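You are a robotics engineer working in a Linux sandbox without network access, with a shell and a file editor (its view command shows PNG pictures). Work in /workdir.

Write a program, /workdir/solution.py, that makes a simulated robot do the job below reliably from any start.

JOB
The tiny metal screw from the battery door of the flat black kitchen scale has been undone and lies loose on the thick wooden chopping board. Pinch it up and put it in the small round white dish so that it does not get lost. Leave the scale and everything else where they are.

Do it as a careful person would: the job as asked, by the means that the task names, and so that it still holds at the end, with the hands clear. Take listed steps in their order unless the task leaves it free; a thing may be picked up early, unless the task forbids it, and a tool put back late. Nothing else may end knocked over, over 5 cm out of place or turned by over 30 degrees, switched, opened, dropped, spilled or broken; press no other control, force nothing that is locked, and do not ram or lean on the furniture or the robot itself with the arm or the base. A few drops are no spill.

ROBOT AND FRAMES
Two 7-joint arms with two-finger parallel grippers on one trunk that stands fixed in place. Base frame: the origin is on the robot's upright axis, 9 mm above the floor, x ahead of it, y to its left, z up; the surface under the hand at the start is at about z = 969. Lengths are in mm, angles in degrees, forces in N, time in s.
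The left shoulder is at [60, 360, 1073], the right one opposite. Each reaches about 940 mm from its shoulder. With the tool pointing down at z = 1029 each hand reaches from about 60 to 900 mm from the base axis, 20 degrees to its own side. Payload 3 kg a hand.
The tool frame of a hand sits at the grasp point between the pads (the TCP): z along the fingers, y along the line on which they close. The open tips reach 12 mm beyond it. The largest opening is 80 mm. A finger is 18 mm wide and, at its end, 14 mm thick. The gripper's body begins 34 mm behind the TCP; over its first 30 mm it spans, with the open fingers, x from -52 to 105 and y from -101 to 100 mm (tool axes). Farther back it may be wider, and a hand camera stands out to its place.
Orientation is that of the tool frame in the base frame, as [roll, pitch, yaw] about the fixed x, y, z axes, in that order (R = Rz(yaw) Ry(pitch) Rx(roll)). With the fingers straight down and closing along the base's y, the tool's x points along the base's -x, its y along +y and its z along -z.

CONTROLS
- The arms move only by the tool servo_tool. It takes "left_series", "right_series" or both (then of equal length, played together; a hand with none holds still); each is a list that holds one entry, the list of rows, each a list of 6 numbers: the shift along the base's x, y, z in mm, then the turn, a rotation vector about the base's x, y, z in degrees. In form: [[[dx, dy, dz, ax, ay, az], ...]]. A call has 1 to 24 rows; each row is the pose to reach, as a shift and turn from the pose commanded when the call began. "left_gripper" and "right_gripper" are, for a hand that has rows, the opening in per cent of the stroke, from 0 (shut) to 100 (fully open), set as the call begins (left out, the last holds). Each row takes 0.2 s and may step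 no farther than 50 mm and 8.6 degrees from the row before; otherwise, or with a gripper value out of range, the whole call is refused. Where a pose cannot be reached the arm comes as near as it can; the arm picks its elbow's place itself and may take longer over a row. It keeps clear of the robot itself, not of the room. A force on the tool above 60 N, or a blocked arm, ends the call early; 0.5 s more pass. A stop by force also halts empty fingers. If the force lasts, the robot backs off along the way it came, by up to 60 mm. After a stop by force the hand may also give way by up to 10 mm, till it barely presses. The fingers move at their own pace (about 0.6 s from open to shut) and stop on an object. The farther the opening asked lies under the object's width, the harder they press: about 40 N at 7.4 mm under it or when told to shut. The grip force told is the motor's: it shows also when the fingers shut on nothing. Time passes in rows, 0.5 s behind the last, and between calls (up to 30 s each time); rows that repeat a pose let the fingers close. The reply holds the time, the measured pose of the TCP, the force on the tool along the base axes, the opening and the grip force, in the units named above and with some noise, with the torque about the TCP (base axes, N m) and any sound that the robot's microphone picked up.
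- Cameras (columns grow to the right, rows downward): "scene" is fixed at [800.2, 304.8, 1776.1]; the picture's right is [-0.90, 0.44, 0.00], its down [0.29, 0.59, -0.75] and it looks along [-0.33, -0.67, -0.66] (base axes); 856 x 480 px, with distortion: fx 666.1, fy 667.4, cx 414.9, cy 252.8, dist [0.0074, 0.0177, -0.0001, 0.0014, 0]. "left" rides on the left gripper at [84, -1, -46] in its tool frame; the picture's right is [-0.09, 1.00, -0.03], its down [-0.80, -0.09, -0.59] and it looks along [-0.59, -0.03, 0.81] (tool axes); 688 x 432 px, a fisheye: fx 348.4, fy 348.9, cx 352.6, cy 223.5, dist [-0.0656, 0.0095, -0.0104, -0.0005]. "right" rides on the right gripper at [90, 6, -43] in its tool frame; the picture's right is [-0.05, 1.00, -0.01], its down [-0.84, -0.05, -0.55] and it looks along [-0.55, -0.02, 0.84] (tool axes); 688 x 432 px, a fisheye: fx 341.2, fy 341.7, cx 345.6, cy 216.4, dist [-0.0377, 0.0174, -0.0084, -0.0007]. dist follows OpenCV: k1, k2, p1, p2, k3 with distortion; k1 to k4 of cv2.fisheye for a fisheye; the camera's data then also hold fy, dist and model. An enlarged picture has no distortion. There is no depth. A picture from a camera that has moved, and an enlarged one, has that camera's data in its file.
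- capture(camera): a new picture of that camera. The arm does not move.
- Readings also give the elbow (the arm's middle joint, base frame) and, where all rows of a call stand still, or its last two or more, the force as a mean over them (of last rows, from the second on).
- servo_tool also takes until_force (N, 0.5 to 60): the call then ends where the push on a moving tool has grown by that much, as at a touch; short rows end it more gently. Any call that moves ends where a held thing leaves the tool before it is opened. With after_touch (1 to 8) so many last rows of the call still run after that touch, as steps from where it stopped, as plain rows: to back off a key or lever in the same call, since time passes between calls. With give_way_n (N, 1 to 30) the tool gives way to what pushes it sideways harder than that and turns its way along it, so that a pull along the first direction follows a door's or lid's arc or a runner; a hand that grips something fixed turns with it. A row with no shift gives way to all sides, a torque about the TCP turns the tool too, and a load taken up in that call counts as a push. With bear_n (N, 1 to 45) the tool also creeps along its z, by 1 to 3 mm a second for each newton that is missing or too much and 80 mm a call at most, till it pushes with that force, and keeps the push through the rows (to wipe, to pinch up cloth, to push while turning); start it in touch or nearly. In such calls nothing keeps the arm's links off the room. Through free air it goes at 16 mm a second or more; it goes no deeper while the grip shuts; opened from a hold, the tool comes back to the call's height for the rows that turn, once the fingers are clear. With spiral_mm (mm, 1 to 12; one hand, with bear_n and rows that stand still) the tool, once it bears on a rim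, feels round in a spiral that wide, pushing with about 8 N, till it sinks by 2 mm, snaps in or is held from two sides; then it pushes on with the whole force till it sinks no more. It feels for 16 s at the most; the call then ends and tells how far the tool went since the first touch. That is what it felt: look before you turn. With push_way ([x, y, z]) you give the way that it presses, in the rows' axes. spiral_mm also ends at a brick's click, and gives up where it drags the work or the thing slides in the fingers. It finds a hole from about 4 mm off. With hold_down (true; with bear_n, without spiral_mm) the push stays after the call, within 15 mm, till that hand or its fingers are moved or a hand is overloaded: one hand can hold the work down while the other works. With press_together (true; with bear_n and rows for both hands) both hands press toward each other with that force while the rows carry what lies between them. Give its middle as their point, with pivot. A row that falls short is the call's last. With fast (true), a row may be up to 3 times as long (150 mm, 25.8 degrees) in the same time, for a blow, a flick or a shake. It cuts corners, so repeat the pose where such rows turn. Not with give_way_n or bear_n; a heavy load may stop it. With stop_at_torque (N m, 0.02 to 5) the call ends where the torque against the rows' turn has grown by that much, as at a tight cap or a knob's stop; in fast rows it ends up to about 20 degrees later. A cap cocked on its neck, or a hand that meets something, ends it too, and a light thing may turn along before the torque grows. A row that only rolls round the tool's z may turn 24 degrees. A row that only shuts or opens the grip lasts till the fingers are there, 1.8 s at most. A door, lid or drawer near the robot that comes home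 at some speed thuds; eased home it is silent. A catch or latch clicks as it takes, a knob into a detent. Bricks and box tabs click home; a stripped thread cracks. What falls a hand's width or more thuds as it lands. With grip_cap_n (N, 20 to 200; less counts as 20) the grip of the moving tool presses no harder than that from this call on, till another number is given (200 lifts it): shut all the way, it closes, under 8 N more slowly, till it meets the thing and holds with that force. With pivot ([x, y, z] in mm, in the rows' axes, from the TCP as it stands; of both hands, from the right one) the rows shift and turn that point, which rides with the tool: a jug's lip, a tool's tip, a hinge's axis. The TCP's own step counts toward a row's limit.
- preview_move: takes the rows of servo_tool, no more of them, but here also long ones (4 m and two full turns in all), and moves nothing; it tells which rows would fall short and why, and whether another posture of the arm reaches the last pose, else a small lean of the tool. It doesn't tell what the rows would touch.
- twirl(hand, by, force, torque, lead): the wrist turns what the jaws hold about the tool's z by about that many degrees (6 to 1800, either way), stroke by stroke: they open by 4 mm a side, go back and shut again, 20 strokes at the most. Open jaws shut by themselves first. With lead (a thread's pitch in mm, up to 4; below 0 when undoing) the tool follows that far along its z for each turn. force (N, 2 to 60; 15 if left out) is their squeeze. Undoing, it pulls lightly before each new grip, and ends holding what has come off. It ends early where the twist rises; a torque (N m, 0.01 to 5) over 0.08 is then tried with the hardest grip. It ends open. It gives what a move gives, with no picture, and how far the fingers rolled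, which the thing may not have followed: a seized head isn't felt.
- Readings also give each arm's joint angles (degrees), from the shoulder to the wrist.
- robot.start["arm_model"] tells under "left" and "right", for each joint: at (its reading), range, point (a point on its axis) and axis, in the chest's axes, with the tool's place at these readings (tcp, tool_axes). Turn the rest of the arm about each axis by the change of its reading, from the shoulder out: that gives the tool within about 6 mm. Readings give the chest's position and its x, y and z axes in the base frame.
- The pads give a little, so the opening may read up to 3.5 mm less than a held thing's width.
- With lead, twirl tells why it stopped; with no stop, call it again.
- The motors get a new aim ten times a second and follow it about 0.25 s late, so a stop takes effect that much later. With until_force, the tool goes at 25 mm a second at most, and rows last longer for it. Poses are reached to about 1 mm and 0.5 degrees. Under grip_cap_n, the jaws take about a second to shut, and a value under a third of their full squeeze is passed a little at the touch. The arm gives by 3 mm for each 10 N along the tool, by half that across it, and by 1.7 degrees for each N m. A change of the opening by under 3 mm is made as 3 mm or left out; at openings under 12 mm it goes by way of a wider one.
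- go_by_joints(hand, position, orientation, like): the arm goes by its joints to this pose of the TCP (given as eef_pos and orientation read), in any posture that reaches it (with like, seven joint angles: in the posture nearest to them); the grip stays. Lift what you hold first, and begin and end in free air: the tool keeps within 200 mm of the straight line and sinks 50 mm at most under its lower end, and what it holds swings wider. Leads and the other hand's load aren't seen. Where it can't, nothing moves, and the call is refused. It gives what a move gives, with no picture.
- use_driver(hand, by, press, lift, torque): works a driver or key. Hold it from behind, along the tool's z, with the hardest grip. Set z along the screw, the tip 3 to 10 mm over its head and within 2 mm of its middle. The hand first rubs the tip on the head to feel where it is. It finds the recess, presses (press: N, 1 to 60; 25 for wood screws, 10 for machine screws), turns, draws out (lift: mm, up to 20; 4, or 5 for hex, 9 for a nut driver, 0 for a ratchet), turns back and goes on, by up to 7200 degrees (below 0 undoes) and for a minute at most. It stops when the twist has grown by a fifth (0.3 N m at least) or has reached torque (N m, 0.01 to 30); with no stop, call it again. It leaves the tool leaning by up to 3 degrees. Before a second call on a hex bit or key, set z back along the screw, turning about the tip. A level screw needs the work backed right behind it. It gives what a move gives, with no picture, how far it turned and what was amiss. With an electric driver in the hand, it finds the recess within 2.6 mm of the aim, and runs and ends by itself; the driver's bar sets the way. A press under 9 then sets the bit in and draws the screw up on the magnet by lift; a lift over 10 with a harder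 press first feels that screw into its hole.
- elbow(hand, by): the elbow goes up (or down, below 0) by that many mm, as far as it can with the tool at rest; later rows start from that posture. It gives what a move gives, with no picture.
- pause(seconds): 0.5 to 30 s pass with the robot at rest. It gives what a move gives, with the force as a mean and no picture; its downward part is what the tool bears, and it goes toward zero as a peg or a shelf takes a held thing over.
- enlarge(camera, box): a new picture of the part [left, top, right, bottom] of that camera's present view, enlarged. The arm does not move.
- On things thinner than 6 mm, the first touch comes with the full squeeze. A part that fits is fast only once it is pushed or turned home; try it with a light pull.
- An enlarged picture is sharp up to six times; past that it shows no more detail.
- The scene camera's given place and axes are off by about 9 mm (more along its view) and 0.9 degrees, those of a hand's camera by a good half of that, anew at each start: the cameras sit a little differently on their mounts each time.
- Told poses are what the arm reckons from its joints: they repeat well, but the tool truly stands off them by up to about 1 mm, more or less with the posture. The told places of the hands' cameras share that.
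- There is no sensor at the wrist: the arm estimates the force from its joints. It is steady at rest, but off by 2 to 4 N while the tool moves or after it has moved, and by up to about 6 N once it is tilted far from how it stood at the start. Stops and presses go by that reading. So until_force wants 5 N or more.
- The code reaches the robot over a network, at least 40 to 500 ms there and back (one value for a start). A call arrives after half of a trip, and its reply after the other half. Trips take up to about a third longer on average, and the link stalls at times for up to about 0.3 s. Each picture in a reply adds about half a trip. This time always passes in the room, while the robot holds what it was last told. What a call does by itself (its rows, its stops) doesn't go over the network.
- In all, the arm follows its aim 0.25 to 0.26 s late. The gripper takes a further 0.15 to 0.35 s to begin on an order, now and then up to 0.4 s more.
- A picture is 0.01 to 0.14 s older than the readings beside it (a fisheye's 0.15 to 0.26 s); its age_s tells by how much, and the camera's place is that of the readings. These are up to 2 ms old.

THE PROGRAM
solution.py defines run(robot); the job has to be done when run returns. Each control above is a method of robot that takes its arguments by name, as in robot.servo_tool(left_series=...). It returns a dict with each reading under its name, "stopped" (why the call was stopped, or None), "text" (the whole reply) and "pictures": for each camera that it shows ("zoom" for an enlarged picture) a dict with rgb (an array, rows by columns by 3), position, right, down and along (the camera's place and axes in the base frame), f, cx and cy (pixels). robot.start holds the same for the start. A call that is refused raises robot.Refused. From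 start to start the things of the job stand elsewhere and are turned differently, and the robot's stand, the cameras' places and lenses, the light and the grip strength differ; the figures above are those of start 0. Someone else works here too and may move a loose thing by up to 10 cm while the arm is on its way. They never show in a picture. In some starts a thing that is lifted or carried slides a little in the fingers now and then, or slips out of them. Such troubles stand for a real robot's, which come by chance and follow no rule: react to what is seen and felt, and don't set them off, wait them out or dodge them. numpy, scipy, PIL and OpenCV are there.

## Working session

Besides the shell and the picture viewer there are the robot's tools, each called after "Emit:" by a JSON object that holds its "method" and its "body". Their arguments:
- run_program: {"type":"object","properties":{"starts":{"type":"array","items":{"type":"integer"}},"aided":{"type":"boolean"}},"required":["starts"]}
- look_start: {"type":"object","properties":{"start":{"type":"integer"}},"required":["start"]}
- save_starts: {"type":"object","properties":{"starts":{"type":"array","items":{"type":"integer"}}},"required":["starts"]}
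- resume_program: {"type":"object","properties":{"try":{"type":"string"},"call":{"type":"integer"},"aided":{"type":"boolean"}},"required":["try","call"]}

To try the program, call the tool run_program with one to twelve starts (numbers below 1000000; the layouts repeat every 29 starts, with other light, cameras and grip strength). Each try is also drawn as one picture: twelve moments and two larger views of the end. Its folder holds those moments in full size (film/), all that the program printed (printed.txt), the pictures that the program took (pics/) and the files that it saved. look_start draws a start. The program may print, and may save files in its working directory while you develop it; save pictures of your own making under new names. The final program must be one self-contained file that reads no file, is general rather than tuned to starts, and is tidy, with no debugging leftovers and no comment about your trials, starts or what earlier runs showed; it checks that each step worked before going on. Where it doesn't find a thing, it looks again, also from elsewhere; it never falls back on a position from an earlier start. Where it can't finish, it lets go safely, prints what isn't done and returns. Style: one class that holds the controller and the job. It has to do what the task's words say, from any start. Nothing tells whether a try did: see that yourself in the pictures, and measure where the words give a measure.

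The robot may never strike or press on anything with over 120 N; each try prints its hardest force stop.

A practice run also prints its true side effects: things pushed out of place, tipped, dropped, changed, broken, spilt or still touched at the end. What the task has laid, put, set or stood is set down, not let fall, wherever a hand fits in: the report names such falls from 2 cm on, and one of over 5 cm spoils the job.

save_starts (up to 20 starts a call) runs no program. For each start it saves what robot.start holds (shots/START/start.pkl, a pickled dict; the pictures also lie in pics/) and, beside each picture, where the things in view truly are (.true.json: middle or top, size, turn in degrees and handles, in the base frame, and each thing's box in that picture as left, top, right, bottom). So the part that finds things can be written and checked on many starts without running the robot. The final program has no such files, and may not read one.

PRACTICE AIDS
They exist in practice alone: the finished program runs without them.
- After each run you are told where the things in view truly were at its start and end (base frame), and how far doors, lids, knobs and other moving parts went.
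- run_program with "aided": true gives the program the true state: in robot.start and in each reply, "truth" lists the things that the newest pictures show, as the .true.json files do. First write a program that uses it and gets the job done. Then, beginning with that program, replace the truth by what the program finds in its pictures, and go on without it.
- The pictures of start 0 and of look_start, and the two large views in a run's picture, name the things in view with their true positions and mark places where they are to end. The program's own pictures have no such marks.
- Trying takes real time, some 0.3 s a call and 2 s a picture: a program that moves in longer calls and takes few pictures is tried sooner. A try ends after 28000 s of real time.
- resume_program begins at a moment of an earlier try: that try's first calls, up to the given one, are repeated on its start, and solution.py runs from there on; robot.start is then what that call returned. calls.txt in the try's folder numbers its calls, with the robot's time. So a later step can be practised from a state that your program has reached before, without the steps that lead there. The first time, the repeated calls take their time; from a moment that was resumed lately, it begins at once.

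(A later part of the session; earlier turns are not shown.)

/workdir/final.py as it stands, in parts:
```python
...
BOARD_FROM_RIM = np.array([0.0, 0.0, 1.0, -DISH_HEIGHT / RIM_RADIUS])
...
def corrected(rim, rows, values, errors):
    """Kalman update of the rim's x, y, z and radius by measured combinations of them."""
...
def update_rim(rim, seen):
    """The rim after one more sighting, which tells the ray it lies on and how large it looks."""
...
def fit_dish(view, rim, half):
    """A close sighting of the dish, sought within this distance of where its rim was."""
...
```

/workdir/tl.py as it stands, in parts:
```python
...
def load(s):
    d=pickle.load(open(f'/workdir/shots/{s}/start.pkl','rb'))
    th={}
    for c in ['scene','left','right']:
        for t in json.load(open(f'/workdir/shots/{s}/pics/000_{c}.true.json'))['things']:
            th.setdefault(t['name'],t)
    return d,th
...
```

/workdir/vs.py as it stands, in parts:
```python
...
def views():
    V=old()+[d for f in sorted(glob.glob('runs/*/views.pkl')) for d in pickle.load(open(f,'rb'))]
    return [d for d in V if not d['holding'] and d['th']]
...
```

```bash
cd /workdir && cat ctl.py && cat dev.py && cat build.sh
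```

```text
# ---------------------------------------------------------------------------------------------
# The hand
#
# A pose is the TCP's x, y and z, the yaw toward which the camera looks, and the lean: a level
# vector that tells which way and by how many degrees the fingers point off the vertical.
# ---------------------------------------------------------------------------------------------

def make_poses(xy, z, yaw, lean=(0.0, 0.0)):
    return np.stack(np.broadcast_arrays(*np.transpose(xy), z, yaw, *np.transpose(lean)), -1)


def raised(pose, by):
    return pose + [0.0, 0.0, by, 0.0, 0.0, 0.0]


def tool_axes(poses):
    lean = Rotation.from_rotvec(poses[..., 4:] @ [[0, -1, 0], [1, 0, 0]], degrees=True)
    turn = Rotation.from_rotvec(poses[..., 3:4] * UP, degrees=True)
    return (lean * turn).as_matrix() * [-1, 1, -1]


def azimuth(hand, xy):
    return bearing((xy - SHOULDERS[hand][:2]).T)


def read_pose(readings, hand):
    position = np.array(readings[f"{hand}_eef_pos"], float)
    axes = Rotation.from_euler("xyz", readings[f"{hand}_orientation"], degrees=True).as_matrix()
    lean = heading(bearing(axes[:, 2])) * np.degrees(np.arccos(min(-axes[2, 2], 1.0)))
    turn = axes.T @ tool_axes(make_poses(position[:2], 0.0, 0.0, lean))
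    ahead = azimuth(hand, position[:2])
    return make_poses(position[:2], position[2], ahead + wrapped(bearing(turn[:, 0]) - ahead), lean)


def wrist_distance(hand, poses):
    """How far the arm has to stretch from its shoulder for these poses."""
    along = tool_axes(poses)[..., 2]
    wrist = poses[..., :3] - WRIST_BACK * along - SHOULDERS[hand]
    aside = np.linalg.norm(np.cross(wrist, along), axis=-1)
    return np.hypot((wrist * along).sum(axis=-1), aside - WRIST_ASIDE)


def finger_points(heights, spare=0.0):
    """Tool-frame points on the shut fingers at these tool z, one set for each finger."""
    points = lattice((-1, 0, 1), (0, 0.5, 1), heights)
    points[:, 0] *= np.interp(points[:, 2], (-24, -6), (10.5, TIP_HALF_WIDTH)) + spare
    points[:, 1] *= np.interp(points[:, 2], (-24, -6), (26.4, 14.5)) + 2 * spare
    return np.array([(points - [0, spare, 0]) * [1, side, 1] for side in (-1, 1)])


def opened(fingers, openings):
    return fingers + np.multiply.outer(openings, [[[0, -0.5, 0]], [[0, 0.5, 0]]])


def hand_points(poses, openings):
    """Points on the fingers, and on the housing, camera and wrist, for each pose."""
    fingers = opened(finger_points(np.linspace(-34, TIP, 9)), openings * np.ones(len(poses)))
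    span = np.linspace(-101, 101, 21)
    body = np.vstack([lattice(np.linspace(-19, 19, 5), span, [-34]),
                      lattice((-25, 25), span, [-60]),
                      lattice((-52, -40, -28), (-17, 0, 17), [-38]),
                      lattice((68, 84, 100), (-22, 0, 22), [-33]),
                      lattice([112], (-22, 0, 22), [-45]),
                      circle(0, 55, -150), circle(0, 55, -290)])
    turned = tool_axes(poses).transpose(0, 2, 1)
    return (poses[:, None, :3] + local @ turned
            for local in (fingers.reshape(len(poses), -1, 3), body))


def standing(xy, level, yaw, lean, pad_x=0.0):
    """Poses whose fingertips stand on this level, with the pads' point at pad_x over xy."""
    poses = make_poses(xy, level, yaw, lean)
    x, y, z = np.moveaxis(tool_axes(poses), -1, 0)
    poses[:, :2] -= (TIP * z + np.reshape(pad_x, (-1, 1)) * x)[:, :2]
    poses[:, 2] += TIP_HALF_WIDTH * np.abs(x[:, 2]) + FINGER_END * np.abs(y[:, 2]) - TIP * z[:, 2]
    return poses


# ---------------------------------------------------------------------------------------------
# The controller and the job
# ---------------------------------------------------------------------------------------------

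class ScrewJob:
    """Finds the things, pinches the screw up, sets it down in the dish and checks each step."""

    def __init__(self, robot):
        self.robot = robot
        self.readings = robot.start
        self.poses = {hand: read_pose(robot.start, hand) for hand in SHOULDERS}
        self.shots = {hand: [] for hand in SHOULDERS}
        self.mounts = {hand: np.zeros(6) for hand in SHOULDERS}
        self.hand = self.gate = self.rim = self.scale = self.board = self.picked_at = None
        self.shut = self.released = self.seen_inside = False
        self.leads, self.misses, self.blocked_yaws = [], [], []

    @property
    def pose(self):
        return self.poses[self.hand]

    @property
    def opening(self):
        return self.readings[f"{self.hand}_opening"]

    @property
    def holding(self):
        return self.shut and self.opening > 0.7

    @property
    def dish(self):
        return self.rim.mean[:2]

    @property
    def proportion(self):
        return self.rim.mean[3] / RIM_RADIUS

    @property
    def level(self):
        """The height of the board's top."""
        return BOARD_FROM_RIM @ self.rim.mean

    # Moving

    def move(self, goal, hand=None, step=30.0, rest=1, opening=None, touch=None):
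        """Go straight to a pose. Tells whether a touch ended the move; any other stop raises."""
        hand = hand or self.hand
        start = self.poses[hand]
        way = goal - start
        count = int(np.ceil(max(np.linalg.norm(way[:3]) / step, np.linalg.norm(way[3:]) / 8, 1)))
        path = start + np.outer(np.minimum(np.arange(1, count + rest + 1) / count, 1), way)
        options = {} if touch is None else {"until_force": touch}
        if opening is not None:
            options[f"{hand}_gripper"] = float(100 * opening / WIDE_OPEN)
            self.shut = opening == 0
        for part in np.array_split(path, (len(path) + 19) // 20):
            turns = Rotation.from_matrix(tool_axes(part) @ tool_axes(self.poses[hand]).T)
            rows = np.c_[part[:, :3] - self.poses[hand][:3], turns.as_rotvec(degrees=True)]
            self.readings = self.robot.servo_tool(**{f"{hand}_series": [rows.tolist()]}, **options)
            reached, stopped = read_pose(self.readings, hand), self.readings["stopped"]
            strayed = stopped or np.abs(reached - part[-1]).max() > 1.5
            self.poses[hand] = reached if strayed else part[-1]
            if stopped and touch is None:
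                raise RuntimeError(stopped)
            if stopped:
                return True
        return False

    def grip(self, opening):
        self.move(self.pose, rest=3, opening=opening)

    def above(self, pose):
        """The pose at the height where the whole hand just clears the dish's rim."""
        lowest = min(points[..., 2].min() for points in hand_points(pose[None], LET_GO))
        return raised(pose, self.rim.mean[2] + RIM_CLEARANCE + self.doubt() - lowest)

    def doubt(self):
        """How far the board's height may be off."""
        return min(2 * np.sqrt(BOARD_FROM_RIM @ self.rim.spread @ BOARD_FROM_RIM), 15.0)

    def rise(self):
        clear = self.above(self.pose)
        if clear[2] > self.pose[2] + 1:
            self.move(clear, step=15)

    def lower(self, pose):
        """Feel down to a pose; gives how far above it the tool touched, or None with no touch."""
        margin = 5 + 1.5 * self.doubt()
        touched = (self.pose[2] > pose[2] + margin
                   and self.move(raised(pose, margin), step=5, touch=TOUCH_FORCE + 1))
        if touched or self.move(raised(pose, -margin), step=1, rest=0, touch=TOUCH_FORCE):
            return self.pose[2] - pose[2]
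        return None

    # Looking

    def view(self, camera, picture):
        """A picture as a view; a hand's camera is set right, and its fingers are left out."""
        if camera == "scene":
            return as_view(picture, 7.0, 0.9)
        pose, opening = read_pose(self.readings, camera), self.readings[f"{camera}_opening"]
        view, axes, shots = as_view(picture, 1.0, 0.5), tool_axes(pose), self.shots[camera]
        if view.model == "fisheye" and opening > 0.9 * WIDE_OPEN and len(shots) < 4:
            shots.append((view, pose[:3], axes, opening))
            self.mounts[camera] = fit_mount(shots)
        solids = [pose[:3] + solid @ axes.T for heights in ((TIP, -6, -24), (-24, -44))
                  for solid in opened(finger_points(heights, spare=2.0), opening)]
        return without(remounted(view, axes, self.mounts[camera]), solids)

    def capture(self, camera):
        return self.view(camera, self.robot.capture(camera=camera)["pictures"][camera])

    def enlarge(self, view, points):
        """An enlarged picture of the part of the hand's present view that holds these points."""
        pixels = project(view, points)
        pixels = np.clip(pixels[pixels[:, 0] > -1e4], 0, np.array(view.clear.shape[::-1]) - 1)
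        box = np.r_[pixels.min(axis=0), pixels.max(axis=0)].astype(int).tolist()
        reply = self.robot.enlarge(camera=self.hand, box=box)
        return self.view(self.hand, reply["pictures"]["zoom"])

    def track_dish(self, view):
        """Take the dish's place anew from this view, if it shows the dish."""
        seen = fit_dish(view, self.rim, 135)
        shift = np.linalg.norm(at_level(seen, self.rim.mean[2])[0] - self.dish)
        if seen.score < (0.42 if shift < 12 else 0.5):
            return False
        self.rim.spread = self.rim.spread + np.diag([1e4, 1e4, 0.0, 0.0])
        self.rim = update_rim(self.rim, seen)
        return True

    def look_from(self, pose):
        """The view from a pose, and whether it shows the dish, standing still."""
        self.rise()
        self.move(pose, step=20 if self.holding else 30, rest=3,
                  opening=None if self.holding else WIDE_OPEN)
        for _ in range(4):
            before, view = self.dish, self.capture(self.hand)
            if not self.track_dish(view):
                break
            if np.linalg.norm(self.dish - before) < 10:
                return view, True
        return view, False

    def screws_in(self, view):
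        """What may be the screw on the board in this view, the likeliest first."""
        level, length = self.level + SCREW_AXIS, SCREW_LENGTH * self.proportion
        dish = [circle(self.dish, DISH_RADIUS * self.proportion + 1.5, z)
                for z in (level, self.rim.mean[2])]
        view = without(view, [np.vstack(dish)])
        screws = find_screws(view, self.board.centre, self.board.size[0] * 0.6, level, length)
        for screw in screws:
            off_dish = np.linalg.norm(screw.xy - self.dish) - DISH_RADIUS * self.proportion
            misses = sum(np.linalg.norm(screw.xy - xy) < 10 for xy in self.misses)
            screw.score -= (np.interp(outside(self.board, screw.xy), (-30, -10, 10), (0, 0.25, 1))
                            + np.interp(outside(self.scale, screw.xy), (-5, 0, 25), (1, 0.15, 0))
                            + np.interp(off_dish, (0, 3, 8), (1, 0.1, 0))
                            + 0.1 * misses + 0.15 * self.released)
        screws = [straightened(view, screw, level, length)
                  for screw in screws if screw.score > 0.38]
        return sorted(screws, key=lambda screw: -screw.score)

    # Choosing poses

    def clearance(self, fingers, body, inside=False):
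        """The hand's least gap to dish and scale, with the fingers inside or outside the dish."""
        gaps = [body[..., 2] - self.level]
        for points, hollow in ((fingers, MOUTH_RADIUS if inside else -np.inf), (body, -np.inf)):
            radius, z = np.linalg.norm(points[..., :2] - self.dish, axis=-1), points[..., 2]
            gaps.append(np.max([radius - DISH_RADIUS * self.proportion,
                                hollow * self.proportion - radius,
                                2 * (z - self.rim.mean[2])], axis=0))
            gaps.append(np.maximum(outside(self.scale, points) - 3,
                                   z - self.level - SCALE_HEIGHT * self.proportion - 3))
        return np.hstack(gaps).min(axis=1)

    def strain(self, poses, openings, room=5.0, inside=False):
        """The cost of poses: for lack of room, for reach and twist, and for leaving the board.

        Tall things stand round the board, so only its side toward the robot counts as free.
        """
        fingers, body = hand_points(poses, openings)
        front = heading(self.board.yaw + 90)
        front *= np.sign(front @ (self.gate[:2] - self.board.centre))
        free = Record(centre=self.board.centre + 150 * front, yaw=self.board.yaw,
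                      size=self.board.size + [0, 300])
        twist = np.abs(poses[:, 3] - azimuth(self.hand, poses[:, :2]))
        return (0.4 * np.maximum(room - self.clearance(fingers, body, inside), 0) ** 2
                + 0.3 * np.maximum(outside(free, body).max(axis=1) - 20, 0)
                + 5.0 * np.maximum(wrist_distance(self.hand, poses) - WRIST_REACH, 0)
                + 0.02 * twist + 1000 * (twist > TWIST_LIMIT)
                + 8.0 * sum(np.abs(poses[:, 3] - yaw) < 15 for yaw in self.blocked_yaws))

    def plan_view(self, xy, yaw=None, past=0.0, height=None):
        """An upright pose, if possible at this yaw, whose camera sees a place clear of the dish."""
        ahead = azimuth(self.hand, xy)
        yaw = ahead if yaw is None else yaw
        turn, short = lattice(np.arange(-180, 181, 15), np.arange(0, 200, 10)).T
        tool = xy + past * heading(yaw + turn).T - np.outer(short, heading(ahead))
        poses = make_poses(tool, height or self.level + LOOK_HEIGHT, yaw + turn)
        cost = self.strain(poses, WIDE_OPEN) + 0.15 * np.abs(turn) + 0.4 * short
        if np.linalg.norm(xy - self.dish) > FLOOR_RADIUS:
            to_camera = tool - CAMERA_BACK * heading(yaw + turn).T - xy
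            at_rim = xy + to_camera * DISH_HEIGHT / (LOOK_HEIGHT + CAMERA_UP)
            gap = np.linalg.norm(at_rim - self.dish, axis=1) - DISH_RADIUS * self.proportion
            cost += 2.0 * np.maximum(20 - gap, 0)
        return poses[cost.argmin()]

    def plan_pinch(self, screw):
        """The best pinch: across the shank where there is room, else askew, leant or end to end."""
        pitches = np.arange(-25, 26, 5)
        turn, skew, pitch, shift, play = np.vstack([
            lattice((0, 180), np.arange(-30, 31, 10), pitches, np.arange(-9, 10, 3), (4, 7)),
            lattice((90, 270), (-8, 0, 8), pitches, (-3, 0, 3), (5, 8))]).T
        endwise = turn % 180 > 0
        ahead = azimuth(self.hand, screw.xy)
        yaw = ahead + wrapped(screw.yaw + turn + skew - ahead)
        low_corner = np.clip(pitch / 10, -1, 1)
        pad_x = np.where(endwise, np.clip(4 * low_corner + shift, -5, 5), 6 * low_corner)
        xy = screw.xy + np.outer(shift * ~endwise, heading(screw.yaw))
        poses = standing(xy, self.level, yaw, (pitch * heading(yaw)).T, pad_x)
        openings = 2 * play + np.where(endwise, SCREW_LENGTH * self.proportion,
                                       8 + 2 * TIP_HALF_WIDTH * np.tan(np.radians(np.abs(skew))))
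        firm = ~endwise & (np.abs(pitch) <= 5) & (np.abs(shift) <= 6)
        cost = (self.strain(poses, openings) + 6 * ~firm + 0.25 * np.abs(pitch)
                + np.where(endwise, 0.4, 0.12) * np.abs(skew) + 0.3 * np.abs(shift) - 0.7 * play)
        best = cost.argmin()
        return Record(pose=poses[best], opening=openings[best], firm=firm[best], cost=cost[best])

    def plan_shift(self, screw):
        """A level shift of the tool that takes the screw to where a plain pinch has room."""
        distance, angle = lattice(np.arange(10, 131, 10), np.arange(0, 360, 15)).T
        shifts = make_poses((distance * heading(angle)).T, 0.0, 0.0)
        xy = screw.xy + shifts[:, :2]
        ahead = azimuth(self.hand, xy)
        plain = make_poses(xy, self.level + TIP, ahead + wrapped(screw.yaw - ahead, 180))
        on_the_way = [self.strain(self.pose + share * shifts, self.opening + 12)
                      for share in np.linspace(0.1, 1, 10)]
        cost = (self.strain(plain, 24.0, room=14.0) + np.max(on_the_way, axis=0) + on_the_way[-1]
                + np.maximum(outside(self.board, xy) + 50, 0) + 0.05 * distance)
        return shifts[cost.argmin()]

    def plan_release(self):
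        """The pose in the dish at which to let go, and how far its tips stay above the floor."""
        ahead = azimuth(self.hand, self.dish)
        turn, lean, offset, gap = lattice(np.arange(-90, 91, 15), np.arange(0, 37, 3),
                                          np.arange(-9, 10, 3), np.arange(0, 16, 3)).T
        floor = self.level + FLOOR_HEIGHT * self.proportion
        poses = standing(self.dish + np.outer(offset, heading(ahead)), floor + gap, ahead + turn,
                         np.outer(lean, heading(ahead)))
        cost = (self.strain(poses, LET_GO, inside=True) + 0.3 * lean + 0.4 * np.abs(offset) + gap
                + 0.02 * np.abs(poses[:, 3] - self.pose[3]))
        return poses[cost.argmin()], gap[cost.argmin()]

    # The job

    def find_workplace(self):
        """Find the dish with the scale beside it, turning the hands to look again if need be."""
        top = min(pose[2] for pose in self.poses.values())
        views = [self.view(camera, picture) for camera, picture in self.readings["pictures"].items()]
        rims, scales = [], []
        for turn in (0, 35, -70):
            if turn:
                for hand, pose in list(self.poses.items()):
                    self.move(pose + make_poses((-30.0, 0.0), 0.0, turn), hand, rest=2)
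                views = [self.capture(camera) for camera in ("scene", *SHOULDERS)]
            for view in views:
                drops = (view.place[2] - top + np.array([380, 120])) * [1.12, 0.89]
                rims += find_rims(view, (560, 0), 620, *(view.place[2] - drops))
                scales += find_scales(view, (560, 0), 800, top - 270)
            self.rim, sightings = match_rims(rims, scales)
            if self.rim:
                self.scale = scale_beside(self.rim, scales)
                return sightings
        raise RuntimeError("the dish and the scale were not found")

    def survey(self, sightings):
        """Look over the board from in front of the cupboards, and come down there."""
        self.hand, idle = sorted(SHOULDERS, key=lambda hand: np.linalg.norm(
            self.dish - SHOULDERS[hand][:2]))
        stretch = self.poses[idle][:2] - SHOULDERS[idle][:2]
        if np.linalg.norm(stretch) > 430:
            self.move(self.poses[idle] + make_poses(400 * unit(stretch) - stretch, 0.0, 0.0), idle)
        shoulder, ahead = SHOULDERS[self.hand][:2], azimuth(self.hand, self.dish)
        gate = shoulder + heading(ahead) * max(310, np.linalg.norm(self.dish - shoulder) - 380)
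        self.move(make_poses(gate, self.pose[2], ahead), rest=2, opening=WIDE_OPEN)

        for seen in sightings:
            seen.view.place[:2] += self.dish - at_level(seen, self.rim.mean[2])[0]
        views = [seen.view for seen in sightings] + [self.capture(self.hand)]
        close = self.enlarge(views[-1], circle(self.dish, 200, self.level))
        self.track_dish(close)
        self.scale = fit_scale(views, self.scale, self.level + SCALE_HEIGHT / 2)
        self.board = find_board(views, self.level, self.dish, self.scale, self.proportion)
        if self.board is None:
            raise RuntimeError("the chopping board was not found")
        self.leads = self.screws_in(close)[:2]
        self.gate = make_poses(gate, self.level + LOOK_HEIGHT, ahead)
        self.move(self.gate)

    def search_spots(self):
        """Places to look at, round the dish and over the board, the nearest first."""
        axes = np.array([heading(self.board.yaw), heading(self.board.yaw + 90)])
        spots = [*(self.dish + 75 * heading(self.board.yaw + np.arange(0, 360, 60)).T),
                 *(self.board.centre + lattice((-0.3, 0, 0.3), (-0.25, 0.25)) * self.board.size @ axes)]
        spots = [xy for xy in spots if outside(self.board, xy) < -10 < outside(self.scale, xy)]
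        return sorted(spots, key=lambda xy: np.linalg.norm(xy - self.pose[:2]))

    def find_screw(self):
        """The screw as seen from close above it; None if it is not on the board."""
        spots, looked_at = self.search_spots(), []
        while self.leads or spots:
            if self.leads:
                lead = self.leads.pop(0)
                xy, yaw = lead.xy, self.plan_pinch(lead).pose[3]
                looked_at.append(xy)
            else:
                xy, yaw = spots.pop(0), None
            screws = self.screws_in(self.look_from(self.plan_view(xy, yaw))[0])
            for screw in screws:
                if yaw is not None and np.linalg.norm(screw.xy - xy) < 25:
                    return screw
                if all(np.linalg.norm(screw.xy - other) >= 25 for other in looked_at):
                    self.leads.insert(0, screw)
                    break
        return None

    def pinch(self, screw):
        """Pinch the screw. If there is no room for a firm pinch, only move it out into the open."""
        plan = self.plan_pinch(screw)
        self.leads = [screw]
        if plan.cost > 70:
            self.misses.append(screw.xy)
            raise RuntimeError("the hand has no room at the screw")
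        self.move(self.above(plan.pose), rest=3, opening=plan.opening)
        early = self.lower(plan.pose)
        if early is None or early > 2 + 1.5 * self.doubt():
            self.blocked_yaws.append(plan.pose[3])
            raise RuntimeError("the fingertips did not come down on the board")
        self.move(raised(self.pose, -0.5), rest=4, opening=0)
        if not self.holding:
            self.misses.append(screw.xy)
            raise RuntimeError("the fingers shut on nothing")
        self.rim = corrected(self.rim, BOARD_FROM_RIM[None], self.level + early, [0.3])
        self.picked_at, self.blocked_yaws, self.released = self.pose, [], False
        if not plan.firm or self.opening > 9:
            shift = self.plan_shift(screw)
            self.move(raised(self.pose, 5), step=2)
            self.move(self.pose + shift, step=8)
            screw.xy = screw.xy + shift[:2]
            self.lower(self.picked_at + shift)
            self.let_go()

    def let_go(self):
        self.move(raised(self.pose, 1.0), rest=0)
        self.grip(max(self.opening + 7, LET_GO))
        self.rise()

    def set_down(self):
        """Carry the screw low over to the dish, lower it to the floor and let go."""
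        self.rise()
        for turn, past, height in ((0, 0, self.pose[2]), (0, -40, None), (60, 0, None),
                                   (-60, 0, None), (0, -110, None)):
            yaw = self.plan_release()[0][3] + turn
            if self.look_from(self.plan_view(self.dish, yaw, past, height))[1]:
                break
        else:
            raise RuntimeError("the dish is not in sight")
        pose, gap = self.plan_release()
        self.move(self.above(pose), step=15)
        if gap:
            self.move(pose, step=3, touch=TOUCH_FORCE + 1)
        else:
            self.lower(pose)
        if not self.holding:
            raise RuntimeError("the screw slipped out of the fingers")
        if self.pose[2] - pose[2] > 6:
            self.blocked_yaws.append(pose[3])
            raise RuntimeError("the fingers did not get down into the dish")
        self.let_go()
        self.leads, self.released = [], True

    def sees_screw_in_dish(self):
        for turn in (0, 70):
            view, found = self.look_from(self.plan_view(self.dish, self.pose[3] + turn, past=30))
            if found and shows_screw_inside(view, self.rim):
                return True
            self.leads = self.screws_in(view)[:1] or self.leads
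            if found and not self.released:
                break
        return False

    def attempt(self):
        """One go at whatever is still to do; tells whether the screw now lies in the dish."""
        if not self.holding:
            screw = self.find_screw()
            if screw is None:
                return self.sees_screw_in_dish() or self.released
            self.pinch(screw)
        if not self.holding:
            return False
        self.set_down()
        return self.sees_screw_in_dish()

    def withdraw(self):
        """Put back what is still held, and take the hand away from the things."""
        self.rise()
        if self.holding:
            self.move(self.above(self.picked_at), step=20)
            self.lower(self.picked_at)
            self.let_go()
        self.move(self.gate, opening=WIDE_OPEN)

    def run(self):
        done = False
        try:
            self.survey(self.find_workplace())
            for _ in range(ATTEMPTS):
                try:
                    done = self.attempt()
                except RuntimeError as trouble:
                    print(f"Trying again: {trouble}")
                if done:
                    break
            self.withdraw()
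        except (RuntimeError, self.robot.Refused) as trouble:
            print(f"Stopped: {trouble}")
        print("The screw lies in the dish." if done else "Not done: the screw is not in the dish.")


def run(robot):
    ScrewJob(robot).run()


# ---- practice instrumentation ----
import pickle as _pk, time as _tm, traceback as _tb
_T=[]; _L=[]; _TH={}
def _r(a): return np.round(np.asarray(a,float),1).tolist()
class _Spy:
    def __init__(s,r): s.r=r; s.start=r.start; s.Refused=r.Refused; _L.append(('start',{},r.start)); s.th(r.start)
    def th(s,L):
        for t in L.get('truth',[]): _TH[t['name']]=t
    def __getattr__(s,n):
        def f(**k):
            L=getattr(s.r,n)(**k); _L.append((n,k,L)); s.th(L); return L
        return f
def _wrap(name,fmt):
    g=getattr(ScrewJob,name)
    def f(self,*a,**k):
        try: o=g(self,*a,**k)
        except RuntimeError as e: _T.append(f'!! {name}: {str(e)[:70]} at {_r(self.pose) if self.hand else ""}'); raise
        try: _T.append(fmt(self,o,*a,**k))
        except Exception as e: _T.append(f'fmt {name} {e!r}')
        return o
    setattr(ScrewJob,name,f)
def _tr(n): return f" TRUE {_TH[n]['centre']} {_TH[n]['yaw']}" if n in _TH else ''
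def _mv(s,o,goal,hand=None,**k):
    h=hand or s.hand; L=s.readings
    return f"  t{L['clock']} move {_r(goal)} err {_r(read_pose(L,h)-goal)} F{L[h+'_wrist_force']} o{L[h+'_opening']} {'TOUCH' if o else ''} {[(q,L[q]) for q in L if 'leant' in q or 'sound' in q] or ''}"
_wrap('move',_mv)
_fd=fit_dish
def fit_dish(*a):
    o=_fd(*a); _TH['_s']=o.score; return o
_wrap('track_dish',lambda s,o,v:f"dish {o} {_TH['_s']:.2f} {_r(s.rim.mean)} level {s.level:.1f} doubt {s.doubt():.1f} p {s.proportion:.3f}"+_tr('ramekin'))
_wrap('screws_in',lambda s,o,v:f"screws {[(_r(c.xy),round(c.yaw),round(float(c.score),2)) for c in o]}"+_tr('screw'))
_wrap('plan_pinch',lambda s,o,c:f"plan_pinch {_r(o.pose)} open {o.opening:.0f} firm {o.firm} cost {o.cost:.0f} rel {wrapped(o.pose[3]-c.yaw,180):.0f} clear {s.clearance(*hand_points(o.pose[None],o.opening))[0]:.1f}")
_wrap('plan_release',lambda s,o:f"plan_release {_r(o[0])} gap {o[1]} clear {s.clearance(*hand_points(o[0][None],LET_GO),True)[0]:.1f}")
_wrap('plan_shift',lambda s,o,c:f"plan_shift {_r(o[:2])}")
_wrap('find_workplace',lambda s,o:f"workplace {_r(s.rim.mean)} level {s.level:.1f} n {len(o)}")
_wrap('survey',lambda s,o,g:f"survey {s.hand} board {_r(s.board.centre)} {s.board.yaw} scale {_r(s.scale.centre)} mount {_r(s.mounts[s.hand])}")
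_wrap('sees_screw_in_dish',lambda s,o:f"in dish {o}")
_wrap('lower',lambda s,o,p:f"lower {o}")
_run=run
def run(robot):
    try: _run(_Spy(robot))
    except Exception: _T.append(_tb.format_exc()); raise
    finally:
        _pk.dump(_L,open('log.pkl','wb')); open('txt.txt','w').write('\n'.join(_T)+'\n')
#!/bin/sh
cd /workdir; cat vis.py ctl.py > final.py
if [ "$1" = final ]; then cp final.py solution.py; else cat final.py dev.py $1 > solution.py; fi
python -c "import solution"
```

```bash
cd /workdir && ls runs | tail -20 && cut -c1-190 runs/011_start8/txt.txt | head -60; cat sm.py; cat replay.py; cat tl.py
```

```text
009_start2
009_start23
009_start24
009_start26
009_start4
009_start5
009_start6
009_start8
009_start9
010_start0
010_start16
010_start26
011_start18
011_start19
011_start2
011_start23
011_start24
011_start26
011_start8
011_start9
  t5.5 move [433.6, 140.3, 1286.8, 34.9, -0.1, 0.0] err [0.0, 0.3, 0.3, 0.1, 0.2, 0.1] F[-0.1, -1.4, -0.2] o80.0  
  t7.5 move [520.3, -345.3, 1277.2, 34.6, -0.2, -0.3] err [-0.2, -0.3, 0.2, -0.0, 0.1, 0.1] F[-0.1, -0.6, -0.7] o80.0  
workplace [834.8, -76.5, 1044.8, 43.2] level 997.4 n 3
  t12.9 move [404.8, 157.2, 1286.8, 34.9, -0.1, 0.0] err [-0.1, -0.4, -0.4, 0.1, 0.2, 0.1] F[0.2, -3.1, -0.7] o80.0  
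  t14.9 move [477.9, -207.1, 1277.2, 20.1, 0.0, 0.0] err [-0.2, -0.0, -0.2, 0.1, 0.2, 0.1] F[-1.2, -0.1, 0.4] o80.0  
dish True 0.65 [841.5, -72.2, 1044.8, 43.2] level 997.4 doubt 14.2 p 1.054 TRUE [839.0, -68.0, 1028.0] 120.0
screws [([750.0, -104.8], 131, 0.73)] TRUE [750.0, -99.0, 1008.0] -139.0
  t19.6 move [477.9, -207.1, 1079.4, 20.1, 0.0, 0.0] err [-0.0, -0.7, 0.2, -0.2, -0.0, 0.0] F[-0.5, -1.3, -0.4] o80.0  
survey right board [786.0, -180.7] 49.5 scale [725.3, -276.8] mount [3.7, -3.1, -3.4, -0.5, 0.0, 0.4]
plan_pinch [750.0, -104.8, 1009.4, -19.1, 0.0, -0.0] open 32 firm True cost -1 rel 30 clear 5.2
  t22.9 move [750.0, -104.8, 1079.4, -19.1, 0.0, 0.0] err [-0.6, 0.1, 0.5, -0.1, -0.1, 0.1] F[-0.8, -1.3, -0.7] o80.0  
dish False 0.41 [841.5, -72.2, 1044.8, 43.2] level 997.4 doubt 14.2 p 1.054 TRUE [839.0, -68.0, 1028.0] 120.0
screws [([752.0, -99.4], 131, 0.71), ([825.4, -23.2], 29, 0.39)] TRUE [750.0, -99.0, 1008.0] -139.0
plan_pinch [752.0, -99.4, 1009.4, -19.2, 0.0, -0.0] open 32 firm True cost -1 rel 30 clear 5.2
  t26.1 move [752.0, -99.4, 1077.0, -19.2, 0.0, 0.0] err [-0.2, -0.3, 0.1, 0.0, -0.1, 0.0] F[-0.6, -0.6, 0.0] o32.3  
  t28.6 move [752.0, -99.4, 1035.7, -19.2, 0.0, 0.0] err [-0.3, -0.0, 0.2, 0.0, -0.1, 0.1] F[-0.2, -0.2, 1.6] o32.3  
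  t34.6 move [752.0, -99.4, 983.0, -19.2, 0.0, 0.0] err [-0.5, 0.1, 33.6, 0.0, -0.0, -0.1] F[-0.1, -0.7, 1.1] o32.3 TOUCH 
lower 7.22732105705461
  t37.0 move [751.5, -99.3, 1016.1, -19.2, -0.0, -0.1] err [0.1, -0.2, 0.4, 0.0, 0.0, 0.0] F[0.4, -1.3, 2.8] o2.7  
  t38.6 move [751.5, -99.3, 1069.9, -19.2, -0.0, -0.1] err [0.3, -0.5, -0.1, 0.0, 0.0, 0.0] F[0.2, 0.1, 0.5] o2.7  
plan_release [828.9, -76.9, 1025.3, 20.2, 11.3, 4.1] gap 3.0 clear 4.1
!! move: stopped in row 5 (right hand): the held thing left the tool; the comma at [771.4, -96.9, 1068.8, 14.4, -0.3, 0.0]
plan_pinch [750.0, -97.1, 1016.6, -19.2, 0.0, -0.0] open 32 firm True cost 0 rel 30 clear 5.2
  t41.6 move [771.4, -96.9, 1069.9, 14.4, -0.3, 0.0] err [-0.1, -0.2, 0.3, -0.1, 0.0, 0.0] F[0.1, 0.2, -0.2] o0.0  
  t43.8 move [752.0, -99.4, 1086.6, -19.2, 0.0, 0.0] err [-0.1, 0.2, 0.3, 0.1, 0.2, 0.2] F[-1.1, -1.1, -0.2] o79.8  
dish True 0.57 [835.4, -66.7, 1051.3, 42.6] level 1004.6 doubt 0.6 p 1.038 TRUE [839.0, -68.0, 1028.0] 120.0
dish True 0.57 [835.4, -67.1, 1051.3, 42.6] level 1004.6 doubt 0.6 p 1.039 TRUE [839.0, -68.0, 1028.0] 120.0
screws [([765.8, -100.3], 69, 0.69)] TRUE [767.0, -101.0, 1007.0] -111.0
plan_pinch [765.8, -100.3, 1016.6, 48.9, 0.0, 0.0] open 29 firm True cost -2 rel -20 clear 6.1
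  t48.6 move [765.8, -100.3, 1069.9, 48.9, 0.0, 0.0] err [0.0, 0.2, -0.0, -0.1, -0.2, 0.1] F[0.1, -0.4, 0.2] o28.6  
  t50.0 move [765.8, -100.3, 1022.5, 48.9, 0.0, 0.0] err [0.4, 0.3, 40.9, -0.1, 0.1, 0.1] F[1.4, -1.2, 0.6] o28.6 TOUCH 
lower 46.80790297366559
plan_pinch [765.4, -101.3, 1017.3, 68.9, 1.8, 4.7] open 22 firm True cost -0 rel 0 clear 3.1
  t51.2 move [766.2, -100.0, 1069.9, 48.8, 0.1, 0.1] err [-0.6, -0.1, -0.8, -0.0, -0.1, -0.1] F[0.0, -0.1, 0.3] o28.6  
  t53.0 move [765.8, -100.3, 1086.6, 68.9, 0.0, 0.0] err [-0.8, -0.2, -0.7, 0.1, -0.2, 0.1] F[0.7, 0.1, -0.1] o80.0  
dish True 0.71 [835.9, -121.1, 1051.4, 42.6] level 1004.6 doubt 0.6 p 1.040 TRUE [838.0, -122.0, 1028.0] 120.0
dish True 0.72 [836.2, -121.1, 1051.4, 42.7] level 1004.6 doubt 0.6 p 1.040 TRUE [838.0, -122.0, 1028.0] 120.0
screws [([767.6, -100.2], 68, 0.7)] TRUE [767.0, -101.0, 1007.0] -111.0
plan_pinch [767.6, -100.2, 1016.6, -22.5, 0.0, -0.0] open 49 firm False cost 1 rel -90 clear 6.4
  t58.2 move [767.6, -100.2, 1070.0, -22.5, 0.0, 0.0] err [-0.8, -0.5, -0.4, 0.0, 0.1, 0.2] F[-0.6, -0.4, 1.6] o48.9  
  t61.0 move [767.6, -100.2, 1022.5, -22.5, 0.0, 0.0] err [-0.8, -0.5, -0.3, 0.1, 0.1, 0.2] F[0.2, 0.0, -0.4] o48.9  
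  t63.7 move [767.6, -100.2, 1010.7, -22.5, 0.0, 0.0] err [-0.4, -0.3, 6.2, 0.1, 0.1, 0.1] F[-0.1, -0.4, 1.0] o48.9 TOUCH 
lower 0.3026077777650471
  t65.7 move [767.2, -100.5, 1016.4, -22.4, 0.1, 0.1] err [0.0, -0.3, 0.4, -0.0, 0.0, 0.0] F[-0.3, -0.3, 2.7] o32.3  
plan_shift [-90.0, 0.0]
  t67.3 move [767.2, -100.5, 1021.4, -22.4, 0.1, 0.1] err [-0.5, -0.6, -0.2, -0.0, -0.0, -0.1] F[-0.7, -0.9, -1.2] o32.3  
  t70.5 move [677.2, -100.5, 1021.4, -22.4, 0.1, 0.1] err [0.1, -0.0, -0.3, 0.0, 0.0, 0.0] F[0.8, -0.3, 0.4] o32.3  
  t72.7 move [677.2, -100.5, 1010.8, -22.4, 0.1, 0.1] err [0.1, -0.0, 6.3, -0.0, -0.1, 0.0] F[0.6, -0.2, 2.9] o32.3 TOUCH 
lower 0.7000000000000455
  t73.5 move [677.3, -100.5, 1018.1, -22.4, 0.0, 0.1] err [-0.1, 0.2, 0.3, 0.0, 0.1, -0.0] F[0.5, 0.1, 2.2] o32.3  
  t75.1 move [677.3, -100.5, 1018.1, -22.4, 0.0, 0.1] err [-0.1, 0.2, 0.4, 0.0, 0.1, -0.0] F[0.4, 0.0, 2.1] o39.5  
  t76.7 move [677.3, -100.5, 1070.0, -22.4, 0.0, 0.1] err [-0.3, -0.3, -0.4, -0.1, 0.1, -0.0] F[-0.3, -2.1, 0.2] o39.5  
plan_pinch [677.6, -100.2, 1016.7, 67.5, 0.0, 0.0] open 22 firm True cost -4 rel -0 clear 12.1
  t80.5 move [677.6, -100.2, 1086.7, 67.5, 0.0, 0.0] err [-0.4, 0.0, -0.4, -0.1, -0.1, -0.3] F[-1.6, -0.9, 0.6] o79.4  
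dish True 0.55 [835.0, -122.5, 1051.5, 42.6] level 1004.7 doubt 0.4 p 1.040 TRUE [838.0, -121.0, 1028.0] 120.0
screws [] TRUE [676.0, -102.0, 1007.0] -112.0
  t84.0 move [731.1, -133.7, 1086.7, 18.6, 0.0, 0.0] err [0.2, -0.2, 0.5, -0.0, -0.0, -0.2] F[-0.6, -0.1, 1.0] o79.4  
dish True 0.54 [831.7, -118.3, 1051.4, 42.5] level 1004.7 doubt 0.4 p 1.036 TRUE [838.0, -121.0, 1028.0] 120.0
screws [] TRUE [676.0, -102.0, 1007.0] -112.0
  t86.7 move [762.3, -107.5, 1086.7, 19.8, 0.0, 0.0] err [-0.2, -0.1, -0.0, -0.2, -0.0, -0.2] F[0.3, -1.5, -0.2] o79.4  
"""sm.py runs/X...: one-line summary per aided run."""
import sys,re,ast,numpy as np
for r in sys.argv[1:]:
    T=open(r+'/txt.txt').read().split('\n'); o=[]; last=None
    lv=[float(x) for l in T for x in re.findall(r'level ([\d.]+)',l)]
    for i,l in enumerate(T):
        if l.startswith('dish'):
            m=re.match(r'dish (\w+) (\S+) (\[.*?\]).*?(?:TRUE (\[.*?\]).*)?$',l); e=np.array(eval(m[3])[:2])-eval(m[4] or m[3])[:2]
            o.append(f"d{'' if m[1]=='True' else 'X'}{m[2][1:]}/{np.hypot(*e):.0f}")
        elif l.startswith('screws'):
            m=re.match(r'screws (\[.*?\])(?: TRUE (\[.*?\]).*)?$',l); c=eval(m[1])
            o.append('s'+','.join(f"{str(k[2])[1:]}/{np.hypot(*(np.array(k[0])-(eval(m[2])[:2] if m[2] else k[0]))):.0f}" for k in c[:2]))
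        elif l.startswith('plan_pinch'):
            p=eval(re.search(r'\[.*?\]',l)[0]); last=f"P(y{p[3]:.0f} ln{np.hypot(*p[4:]):.0f} "+re.sub(r'(\w) (-?\d)',r'\1\2',l[l.index('open'):]).replace('firm True ','').replace('firm False','WEAK')+')'
        elif l.startswith('plan_release'):
            p=eval(re.search(r'\[.*?\]',l)[0]); last=f"R(y{p[3]:.0f} ln{np.hypot(*p[4:]):.0f} "+re.sub(r'(\w) (-?\d)',r'\1\2',l[l.index('gap'):])+')'
            if 'gap0.0' not in last: o.append(last)
        elif l.startswith('plan_shift'): last='SHIFT'+l[11:]
        elif l.startswith('lower'): o.append(f"{last}>{l[6:10]} "+(re.search(r'o[\d.]+',T[i+1]) or [''])[0])
        elif l.startswith('in dish') or l.startswith('!!') or 'Error' in l or 'leant' in l or 'sound' in l: o.append('<'+(l if not l.startswith('  t') else l[l.index('[(') :])[:60]+'>')
    print(r[5:],f"dz {lv[0]-lv[-1]:.0f},{lv[1]-lv[-1]:.0f}",' '.join(o))
"""replay.py runs/X ... : replays a run with its own solution.py and stores the views with the state (views.pkl)."""
import sys,pickle,importlib.util,os,copy,tempfile
def replay(run):
    run=os.path.abspath(run); L=pickle.load(open(run+'/log.pkl','rb'))
    sp=importlib.util.spec_from_file_location('s',run+'/solution.py'); m=importlib.util.module_from_spec(sp); sp.loader.exec_module(m)
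    class F:
        start=L[0][2]; Refused=KeyboardInterrupt; i=0
        def __getattr__(s,n):
            def f(**k):
                s.i+=1; assert L[s.i][0]==n; return L[s.i][2]
            return f
    V=[]; g=m.ScrewJob.track_dish
    def td(s,v,*a,**k):
        o=g(s,v,*a,**k); V.append(dict(run=run.split('/')[-1],view=v,found=o,rim=copy.deepcopy(s.rim),job=s,holding=s.holding,th=copy.deepcopy(m._TH),call=len(m._L)-1)); return o
    m.ScrewJob.track_dish=td; m.print=lambda *a:0
    os.chdir(tempfile.mkdtemp()); m.run(F()); os.system('rm -f log.pkl'); os.chdir('/workdir')
    for d in V: j=d.pop('job'); d.update(board=j.board,scale=j.scale)
    pickle.dump(V,open(run+'/views.pkl','wb'))
if __name__=='__main__':
    from multiprocessing import Pool
    with Pool(2) as p: p.map(replay,sys.argv[1:],1)
import pickle,json,glob,numpy as np,cv2
def load(s):
    d=pickle.load(open(f'/workdir/shots/{s}/start.pkl','rb'))
    th={}
    for c in ['scene','left','right']:
        for t in json.load(open(f'/workdir/shots/{s}/pics/000_{c}.true.json'))['things']:
            th.setdefault(t['name'],t)
    return d,th
import os
def truth(s):
    """things of start s; those not in view are taken from the same layout (height shifted)."""
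    th=load(s)[1] if os.path.exists(f'/workdir/shots/{s}') else load(s%29)[1]
    for k in range(s%29,100,29):
        t2=load(k)[1]; dz=th['ramekin']['centre'][2]-t2['ramekin']['centre'][2]
        for n,t in t2.items():
            if n not in th and 'size' in t:
                t['centre'][2]+=dz; t['foot_top_z']=[a+dz for a in t['foot_top_z']]; th[n]=t
    return th
def true_board(th):
    from types import SimpleNamespace as R
    K=th['kitchen scale']; hd=lambda a:np.array([np.cos(np.radians(a)),np.sin(np.radians(a))]); pr=K['size'][1]/199
    if 'chopping board' in th:
        B=th['chopping board']; c=np.array(B['centre'][:2]); u=hd(B['yaw']); u=u*np.sign(u@(c-K['centre'][:2]))
        return R(centre=c+u*21*pr,yaw=B['yaw'],size=np.array([392,269])*pr,sure=1)
    return R(centre=np.array(K['centre'][:2])+hd(K['yaw'])*(96+21)*pr+hd(K['yaw']+90)*5,yaw=K['yaw'],size=np.array([392,269])*pr,sure=0)
```

```bash
cd /workdir; cat vs.py; cat sv.py
```

```text
import pickle,glob,numpy as np,os
from final import *; from tl import true_board
def old():
    if os.path.exists('old.pkl'): return pickle.load(open('old.pkl','rb'))
    o=[]
    for d in pickle.load(open('ds.pkl','rb')):
        if d['tag'] not in('zoom','survey','hover','after','after2'): continue
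        th=d['th']; K=th['kitchen scale']; pr=K['size'][1]/199; rim=Record(mean=np.r_[th['ramekin']['centre'][:2],th['ramekin']['foot_top_z'][1],41*pr])
        g=fit_dish(d['view'],rim,45)
        if g.score>.42: rim.mean[:2]=at_level(g,rim.mean[2])[0]
        o.append(dict(run=d['run'][5:],call=d['tag'],view=d['view'],found=g.score>.42,rim=rim,holding=False,th=th,board=true_board(th),scale=Record(centre=np.array(K['centre'][:2]),yaw=K['yaw']+90,size=SCALE_SIZE*pr)))
    pickle.dump(o,open('old.pkl','wb')); return o
def views():
    V=old()+[d for f in sorted(glob.glob('runs/*/views.pkl')) for d in pickle.load(open(f,'rb'))]
    return [d for d in V if not d['holding'] and d['th']]
def job(d):
    j=ScrewJob.__new__(ScrewJob); j.rim=d['rim']; j.board=d['board']; j.scale=d['scale']; j.misses=[]; j.released=False; return j
def f(i):
    d=V[i]; j=job(d); S=np.array(d['th']['screw']['centre']); ins=np.linalg.norm(S[:2]-d['th']['ramekin']['centre'][:2])<35
    r=j.screws_in(d['view']); good=[c.score for c in r if np.linalg.norm(c.xy-S[:2])<18]; bad=[c for c in r if np.linalg.norm(c.xy-S[:2])>=18]
    import final; fb=final.find_bars; sc=[]
    def spy(l,xy,rate,least): o=fb(l,xy,rate,0.); sc.append(o[0].score if o else 0); return o
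    final.find_bars=spy; shows_screw_inside(d['view'],d['rim']); final.find_bars=fb
    b=bad[0] if bad else None
    return dict(n=f"{d['run']}/{d['call']}",ins=ins,good=max(good,default=0),bad=b.score if b else 0,where=(round(outside(j.board,b.xy)),round(outside(j.scale,b.xy)),round(np.linalg.norm(b.xy-j.dish)-44*j.proportion)) if b else 0,dish=sc[0]*d['found'],cam=np.linalg.norm(d['view'].place[:2]-j.dish))
if __name__=='__main__':
    from multiprocessing import Pool
    cv2.setNumThreads(1); V=views()
    with Pool(2) as p: R=p.map(f,range(len(V)))
    print(len(R),'weak true',[(r['n'],round(float(r['good']),2)) for r in sorted((r for r in R if not r['ins']),key=lambda r:r['good'])[:8]])
    print('false',[(r['n'],round(float(r['bad']),2),r['where']) for r in sorted(R,key=lambda r:-r['bad'])[:8] if r['bad']])
    print('inside weak',[(r['n'],round(float(r['dish']),2),round(r['cam'])) for r in sorted((r for r in R if r['ins']),key=lambda r:r['dish'])[:8]])
    print('inside false',[(r['n'],round(float(r['dish']),2),round(r['cam'])) for r in sorted((r for r in R if not r['ins']),key=lambda r:-r['dish'])[:5]])
"""sv.py run:index ... draws the views with the believed dish."""
import sys,pickle; from final import *; from mont import mont
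ims=[]
for a in sys.argv[1:]:
    r,i=a.split(':'); d=pickle.load(open(f'runs/{r}/views.pkl','rb'))[int(i)]; v=d['view']; m=d['rim'].mean
    im=(v.rgb[...,::-1]*(0.6+0.4*v.clear[...,None])).astype(np.uint8).copy()
    for q in project(v,dish_edges(v.place,m[2],np.array([[*m[:2],m[3]/41]]))[0][0]): cv2.circle(im,tuple(q.round().astype(int).tolist()),2,(0,255,0) if d['found'] else (0,0,255),-1)
    cv2.putText(im,a,(5,20),0,.7,(0,255,255),2); ims.append(im)
mont(ims,'v/a.png',min(3,len(ims)),520)
```

```bash
cd /workdir && export OMP_NUM_THREADS=1 OPENBLAS_NUM_THREADS=1 && cat > td.py <<'E'
import pickle,glob,sys,numpy as np
from final import *
def loos(r,d): return Record(mean=r.mean,spread=r.spread+np.diag([d*d,d*d,0,0]))
def f(fn):
    V=pickle.load(open(fn,'rb')); rim=V[0]['rim']; o=[]; touched=False
    for k,d in enumerate(V[:12]):
        R=d['th']['ramekin']; T=np.array(R['centre'][:2]); top=R['foot_top_z'][1]
        if k:
            if not touched and BOARD_FROM_RIM@d['rim'].spread@BOARD_FROM_RIM<1:
                touched=True; rim=corrected(rim,BOARD_FROM_RIM[None],BOARD_FROM_RIM@d['rim'].mean,[.3]); o.append('|T|')
            s=fit_dish(d['view'],rim,135); l=fit_dish(d['view'],rim,6); a,b=(update_rim(loos(rim,q),s) for q in (1.5,100))
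            w='X'
            if s.score>.42 and a.misfit<12: rim,w=a,'s'
            elif s.score>.5 and b.misfit<9: rim,w=b,'M'
            o.append(f"{w}{s.score:.2f}"[0]+f"{s.score:.2f}"[1:]+(f"({l.score:.2f})" if abs(l.score-s.score)>.02 else '')+f" m{a.misfit:.0f},{b.misfit:.0f} sl{np.hypot(*s.slope):.1f}")
        o.append(f"e{np.linalg.norm(rim.mean[:2]-T):.0f} z{rim.mean[2]-top:.0f};")
    return fn[5:-10]+f" R{R['size'][0]/2:.1f}/{rim.mean[3]:.1f} "+' '.join(o)
if __name__=='__main__':
    from multiprocessing import Pool
    cv2.setNumThreads(1)
    with Pool(2) as p: print('\n'.join(p.map(f,sorted(glob.glob(sys.argv[1]+'/views.pkl')),1)))
E
python td.py 'runs/01*'
```

```text
010_start0 R47.5/44.0 e6 z2; X.40 m0,0 sl2.7 e6 z2; |T| s.64 m1,1 sl1.5 e3 z0; s.63 m0,0 sl1.2 e2 z0;
010_start16 R47.0/43.7 e4 z-0; s.72 m0,0 sl2.3 e2 z0; |T| s.69 m1,0 sl2.3 e2 z0; s.66 m1,0 sl1.3 e2 z0; s.62 m0,0 sl0.8 e1 z0;
010_start26 R40.5/37.8 e2 z-4; s.62 m1,0 sl1.1 e1 z-3; |T| s.68 m1,0 sl1.3 e1 z-0; s.51 m1,0 sl0.6 e3 z-0; s.67 m1,1 sl0.6 e3 z-0; s.62 m0,0 sl1.2 e3 z-0; X.26(0.15) m694,8 sl2.9 e36 z-43; X.24(0.11) m2276,7 sl1.6 e55 z-65; X.25(0.10) m1459,4 sl1.7 e38 z-66; X.25(0.11) m2071,9 sl1.3 e35 z-65; X.24(0.03) m1969,8 sl2.2 e118 z-66; X.26(0.11) m1613,14 sl1.7 e36 z-65;
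011_start18 R42.0/39.6 e4 z-2; s.77 m0,0 sl1.7 e2 z-2; |T| s.64 m0,0 sl1.2 e3 z0; s.61 m0,0 sl0.6 e2 z0;
011_start19 R42.5/39.4 e2 z-2; s.73 m0,0 sl1.8 e2 z-3; |T| s.79 m0,0 sl1.3 e1 z0; s.56 m3,1 sl1.2 e2 z-0; s.62 m0,0 sl0.7 e1 z-0;
011_start2 R40.5/37.8 e3 z-5; s.53 m3,1 sl2.9 e13 z-7; s.52 m4,1 sl2.9 e8 z-4; |T| s.65 m1,0 sl1.5 e0 z-0; s.63 m0,0 sl0.7 e0 z-0;
011_start23 R44.0/41.3 e3 z2; M.69(0.13) m18,0 sl1.6 e1 z-1; s.69 m0,0 sl1.6 e1 z-1; |T| s.59 m1,1 sl1.0 e1 z0; s.64 m0,0 sl1.5 e1 z0; s.65 m0,0 sl0.8 e0 z0;
011_start24 R47.0/43.7 e4 z1; s.64 m0,0 sl2.3 e0 z0; |T| s.57 m0,0 sl1.4 e1 z1; s.64 m0,0 sl1.4 e0 z1; s.59 m0,0 sl0.9 e1 z1;
011_start26 R40.5/37.9 e2 z-4; s.61 m1,1 sl1.1 e2 z-1; |T| s.67 m0,0 sl1.3 e3 z-0; s.49 m1,1 sl0.6 e3 z-0;
011_start8 R46.0/42.4 e5 z-7; X.41 m3,1 sl2.2 e5 z-7; |T| s.57 m3,0 sl2.0 e3 z-1; s.57 m0,0 sl2.0 e3 z-1; M.71(0.14) m366,0 sl1.4 e2 z-1; s.72 m0,0 sl1.4 e2 z-1; s.55 m0,0 sl2.4 e2 z-1; s.53 m6,3 sl2.3 e3 z-1; s.63 m0,0 sl1.9 e3 z-1; s.63 m0,0 sl1.8 e3 z-1; s.51 m2,1 sl1.9 e3 z-1; s.47 m0,0 sl2.0 e3 z-1;
011_start9 R43.0/39.9 e2 z-5; s.68 m1,1 sl2.0 e1 z-2; |T| s.67 m0,0 sl1.8 e1 z-0; s.68 m0,0 sl2.0 e1 z-1; s.73 m0,0 sl1.6 e1 z-1; s.69 m0,0 sl0.8 e1 z-1;
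```

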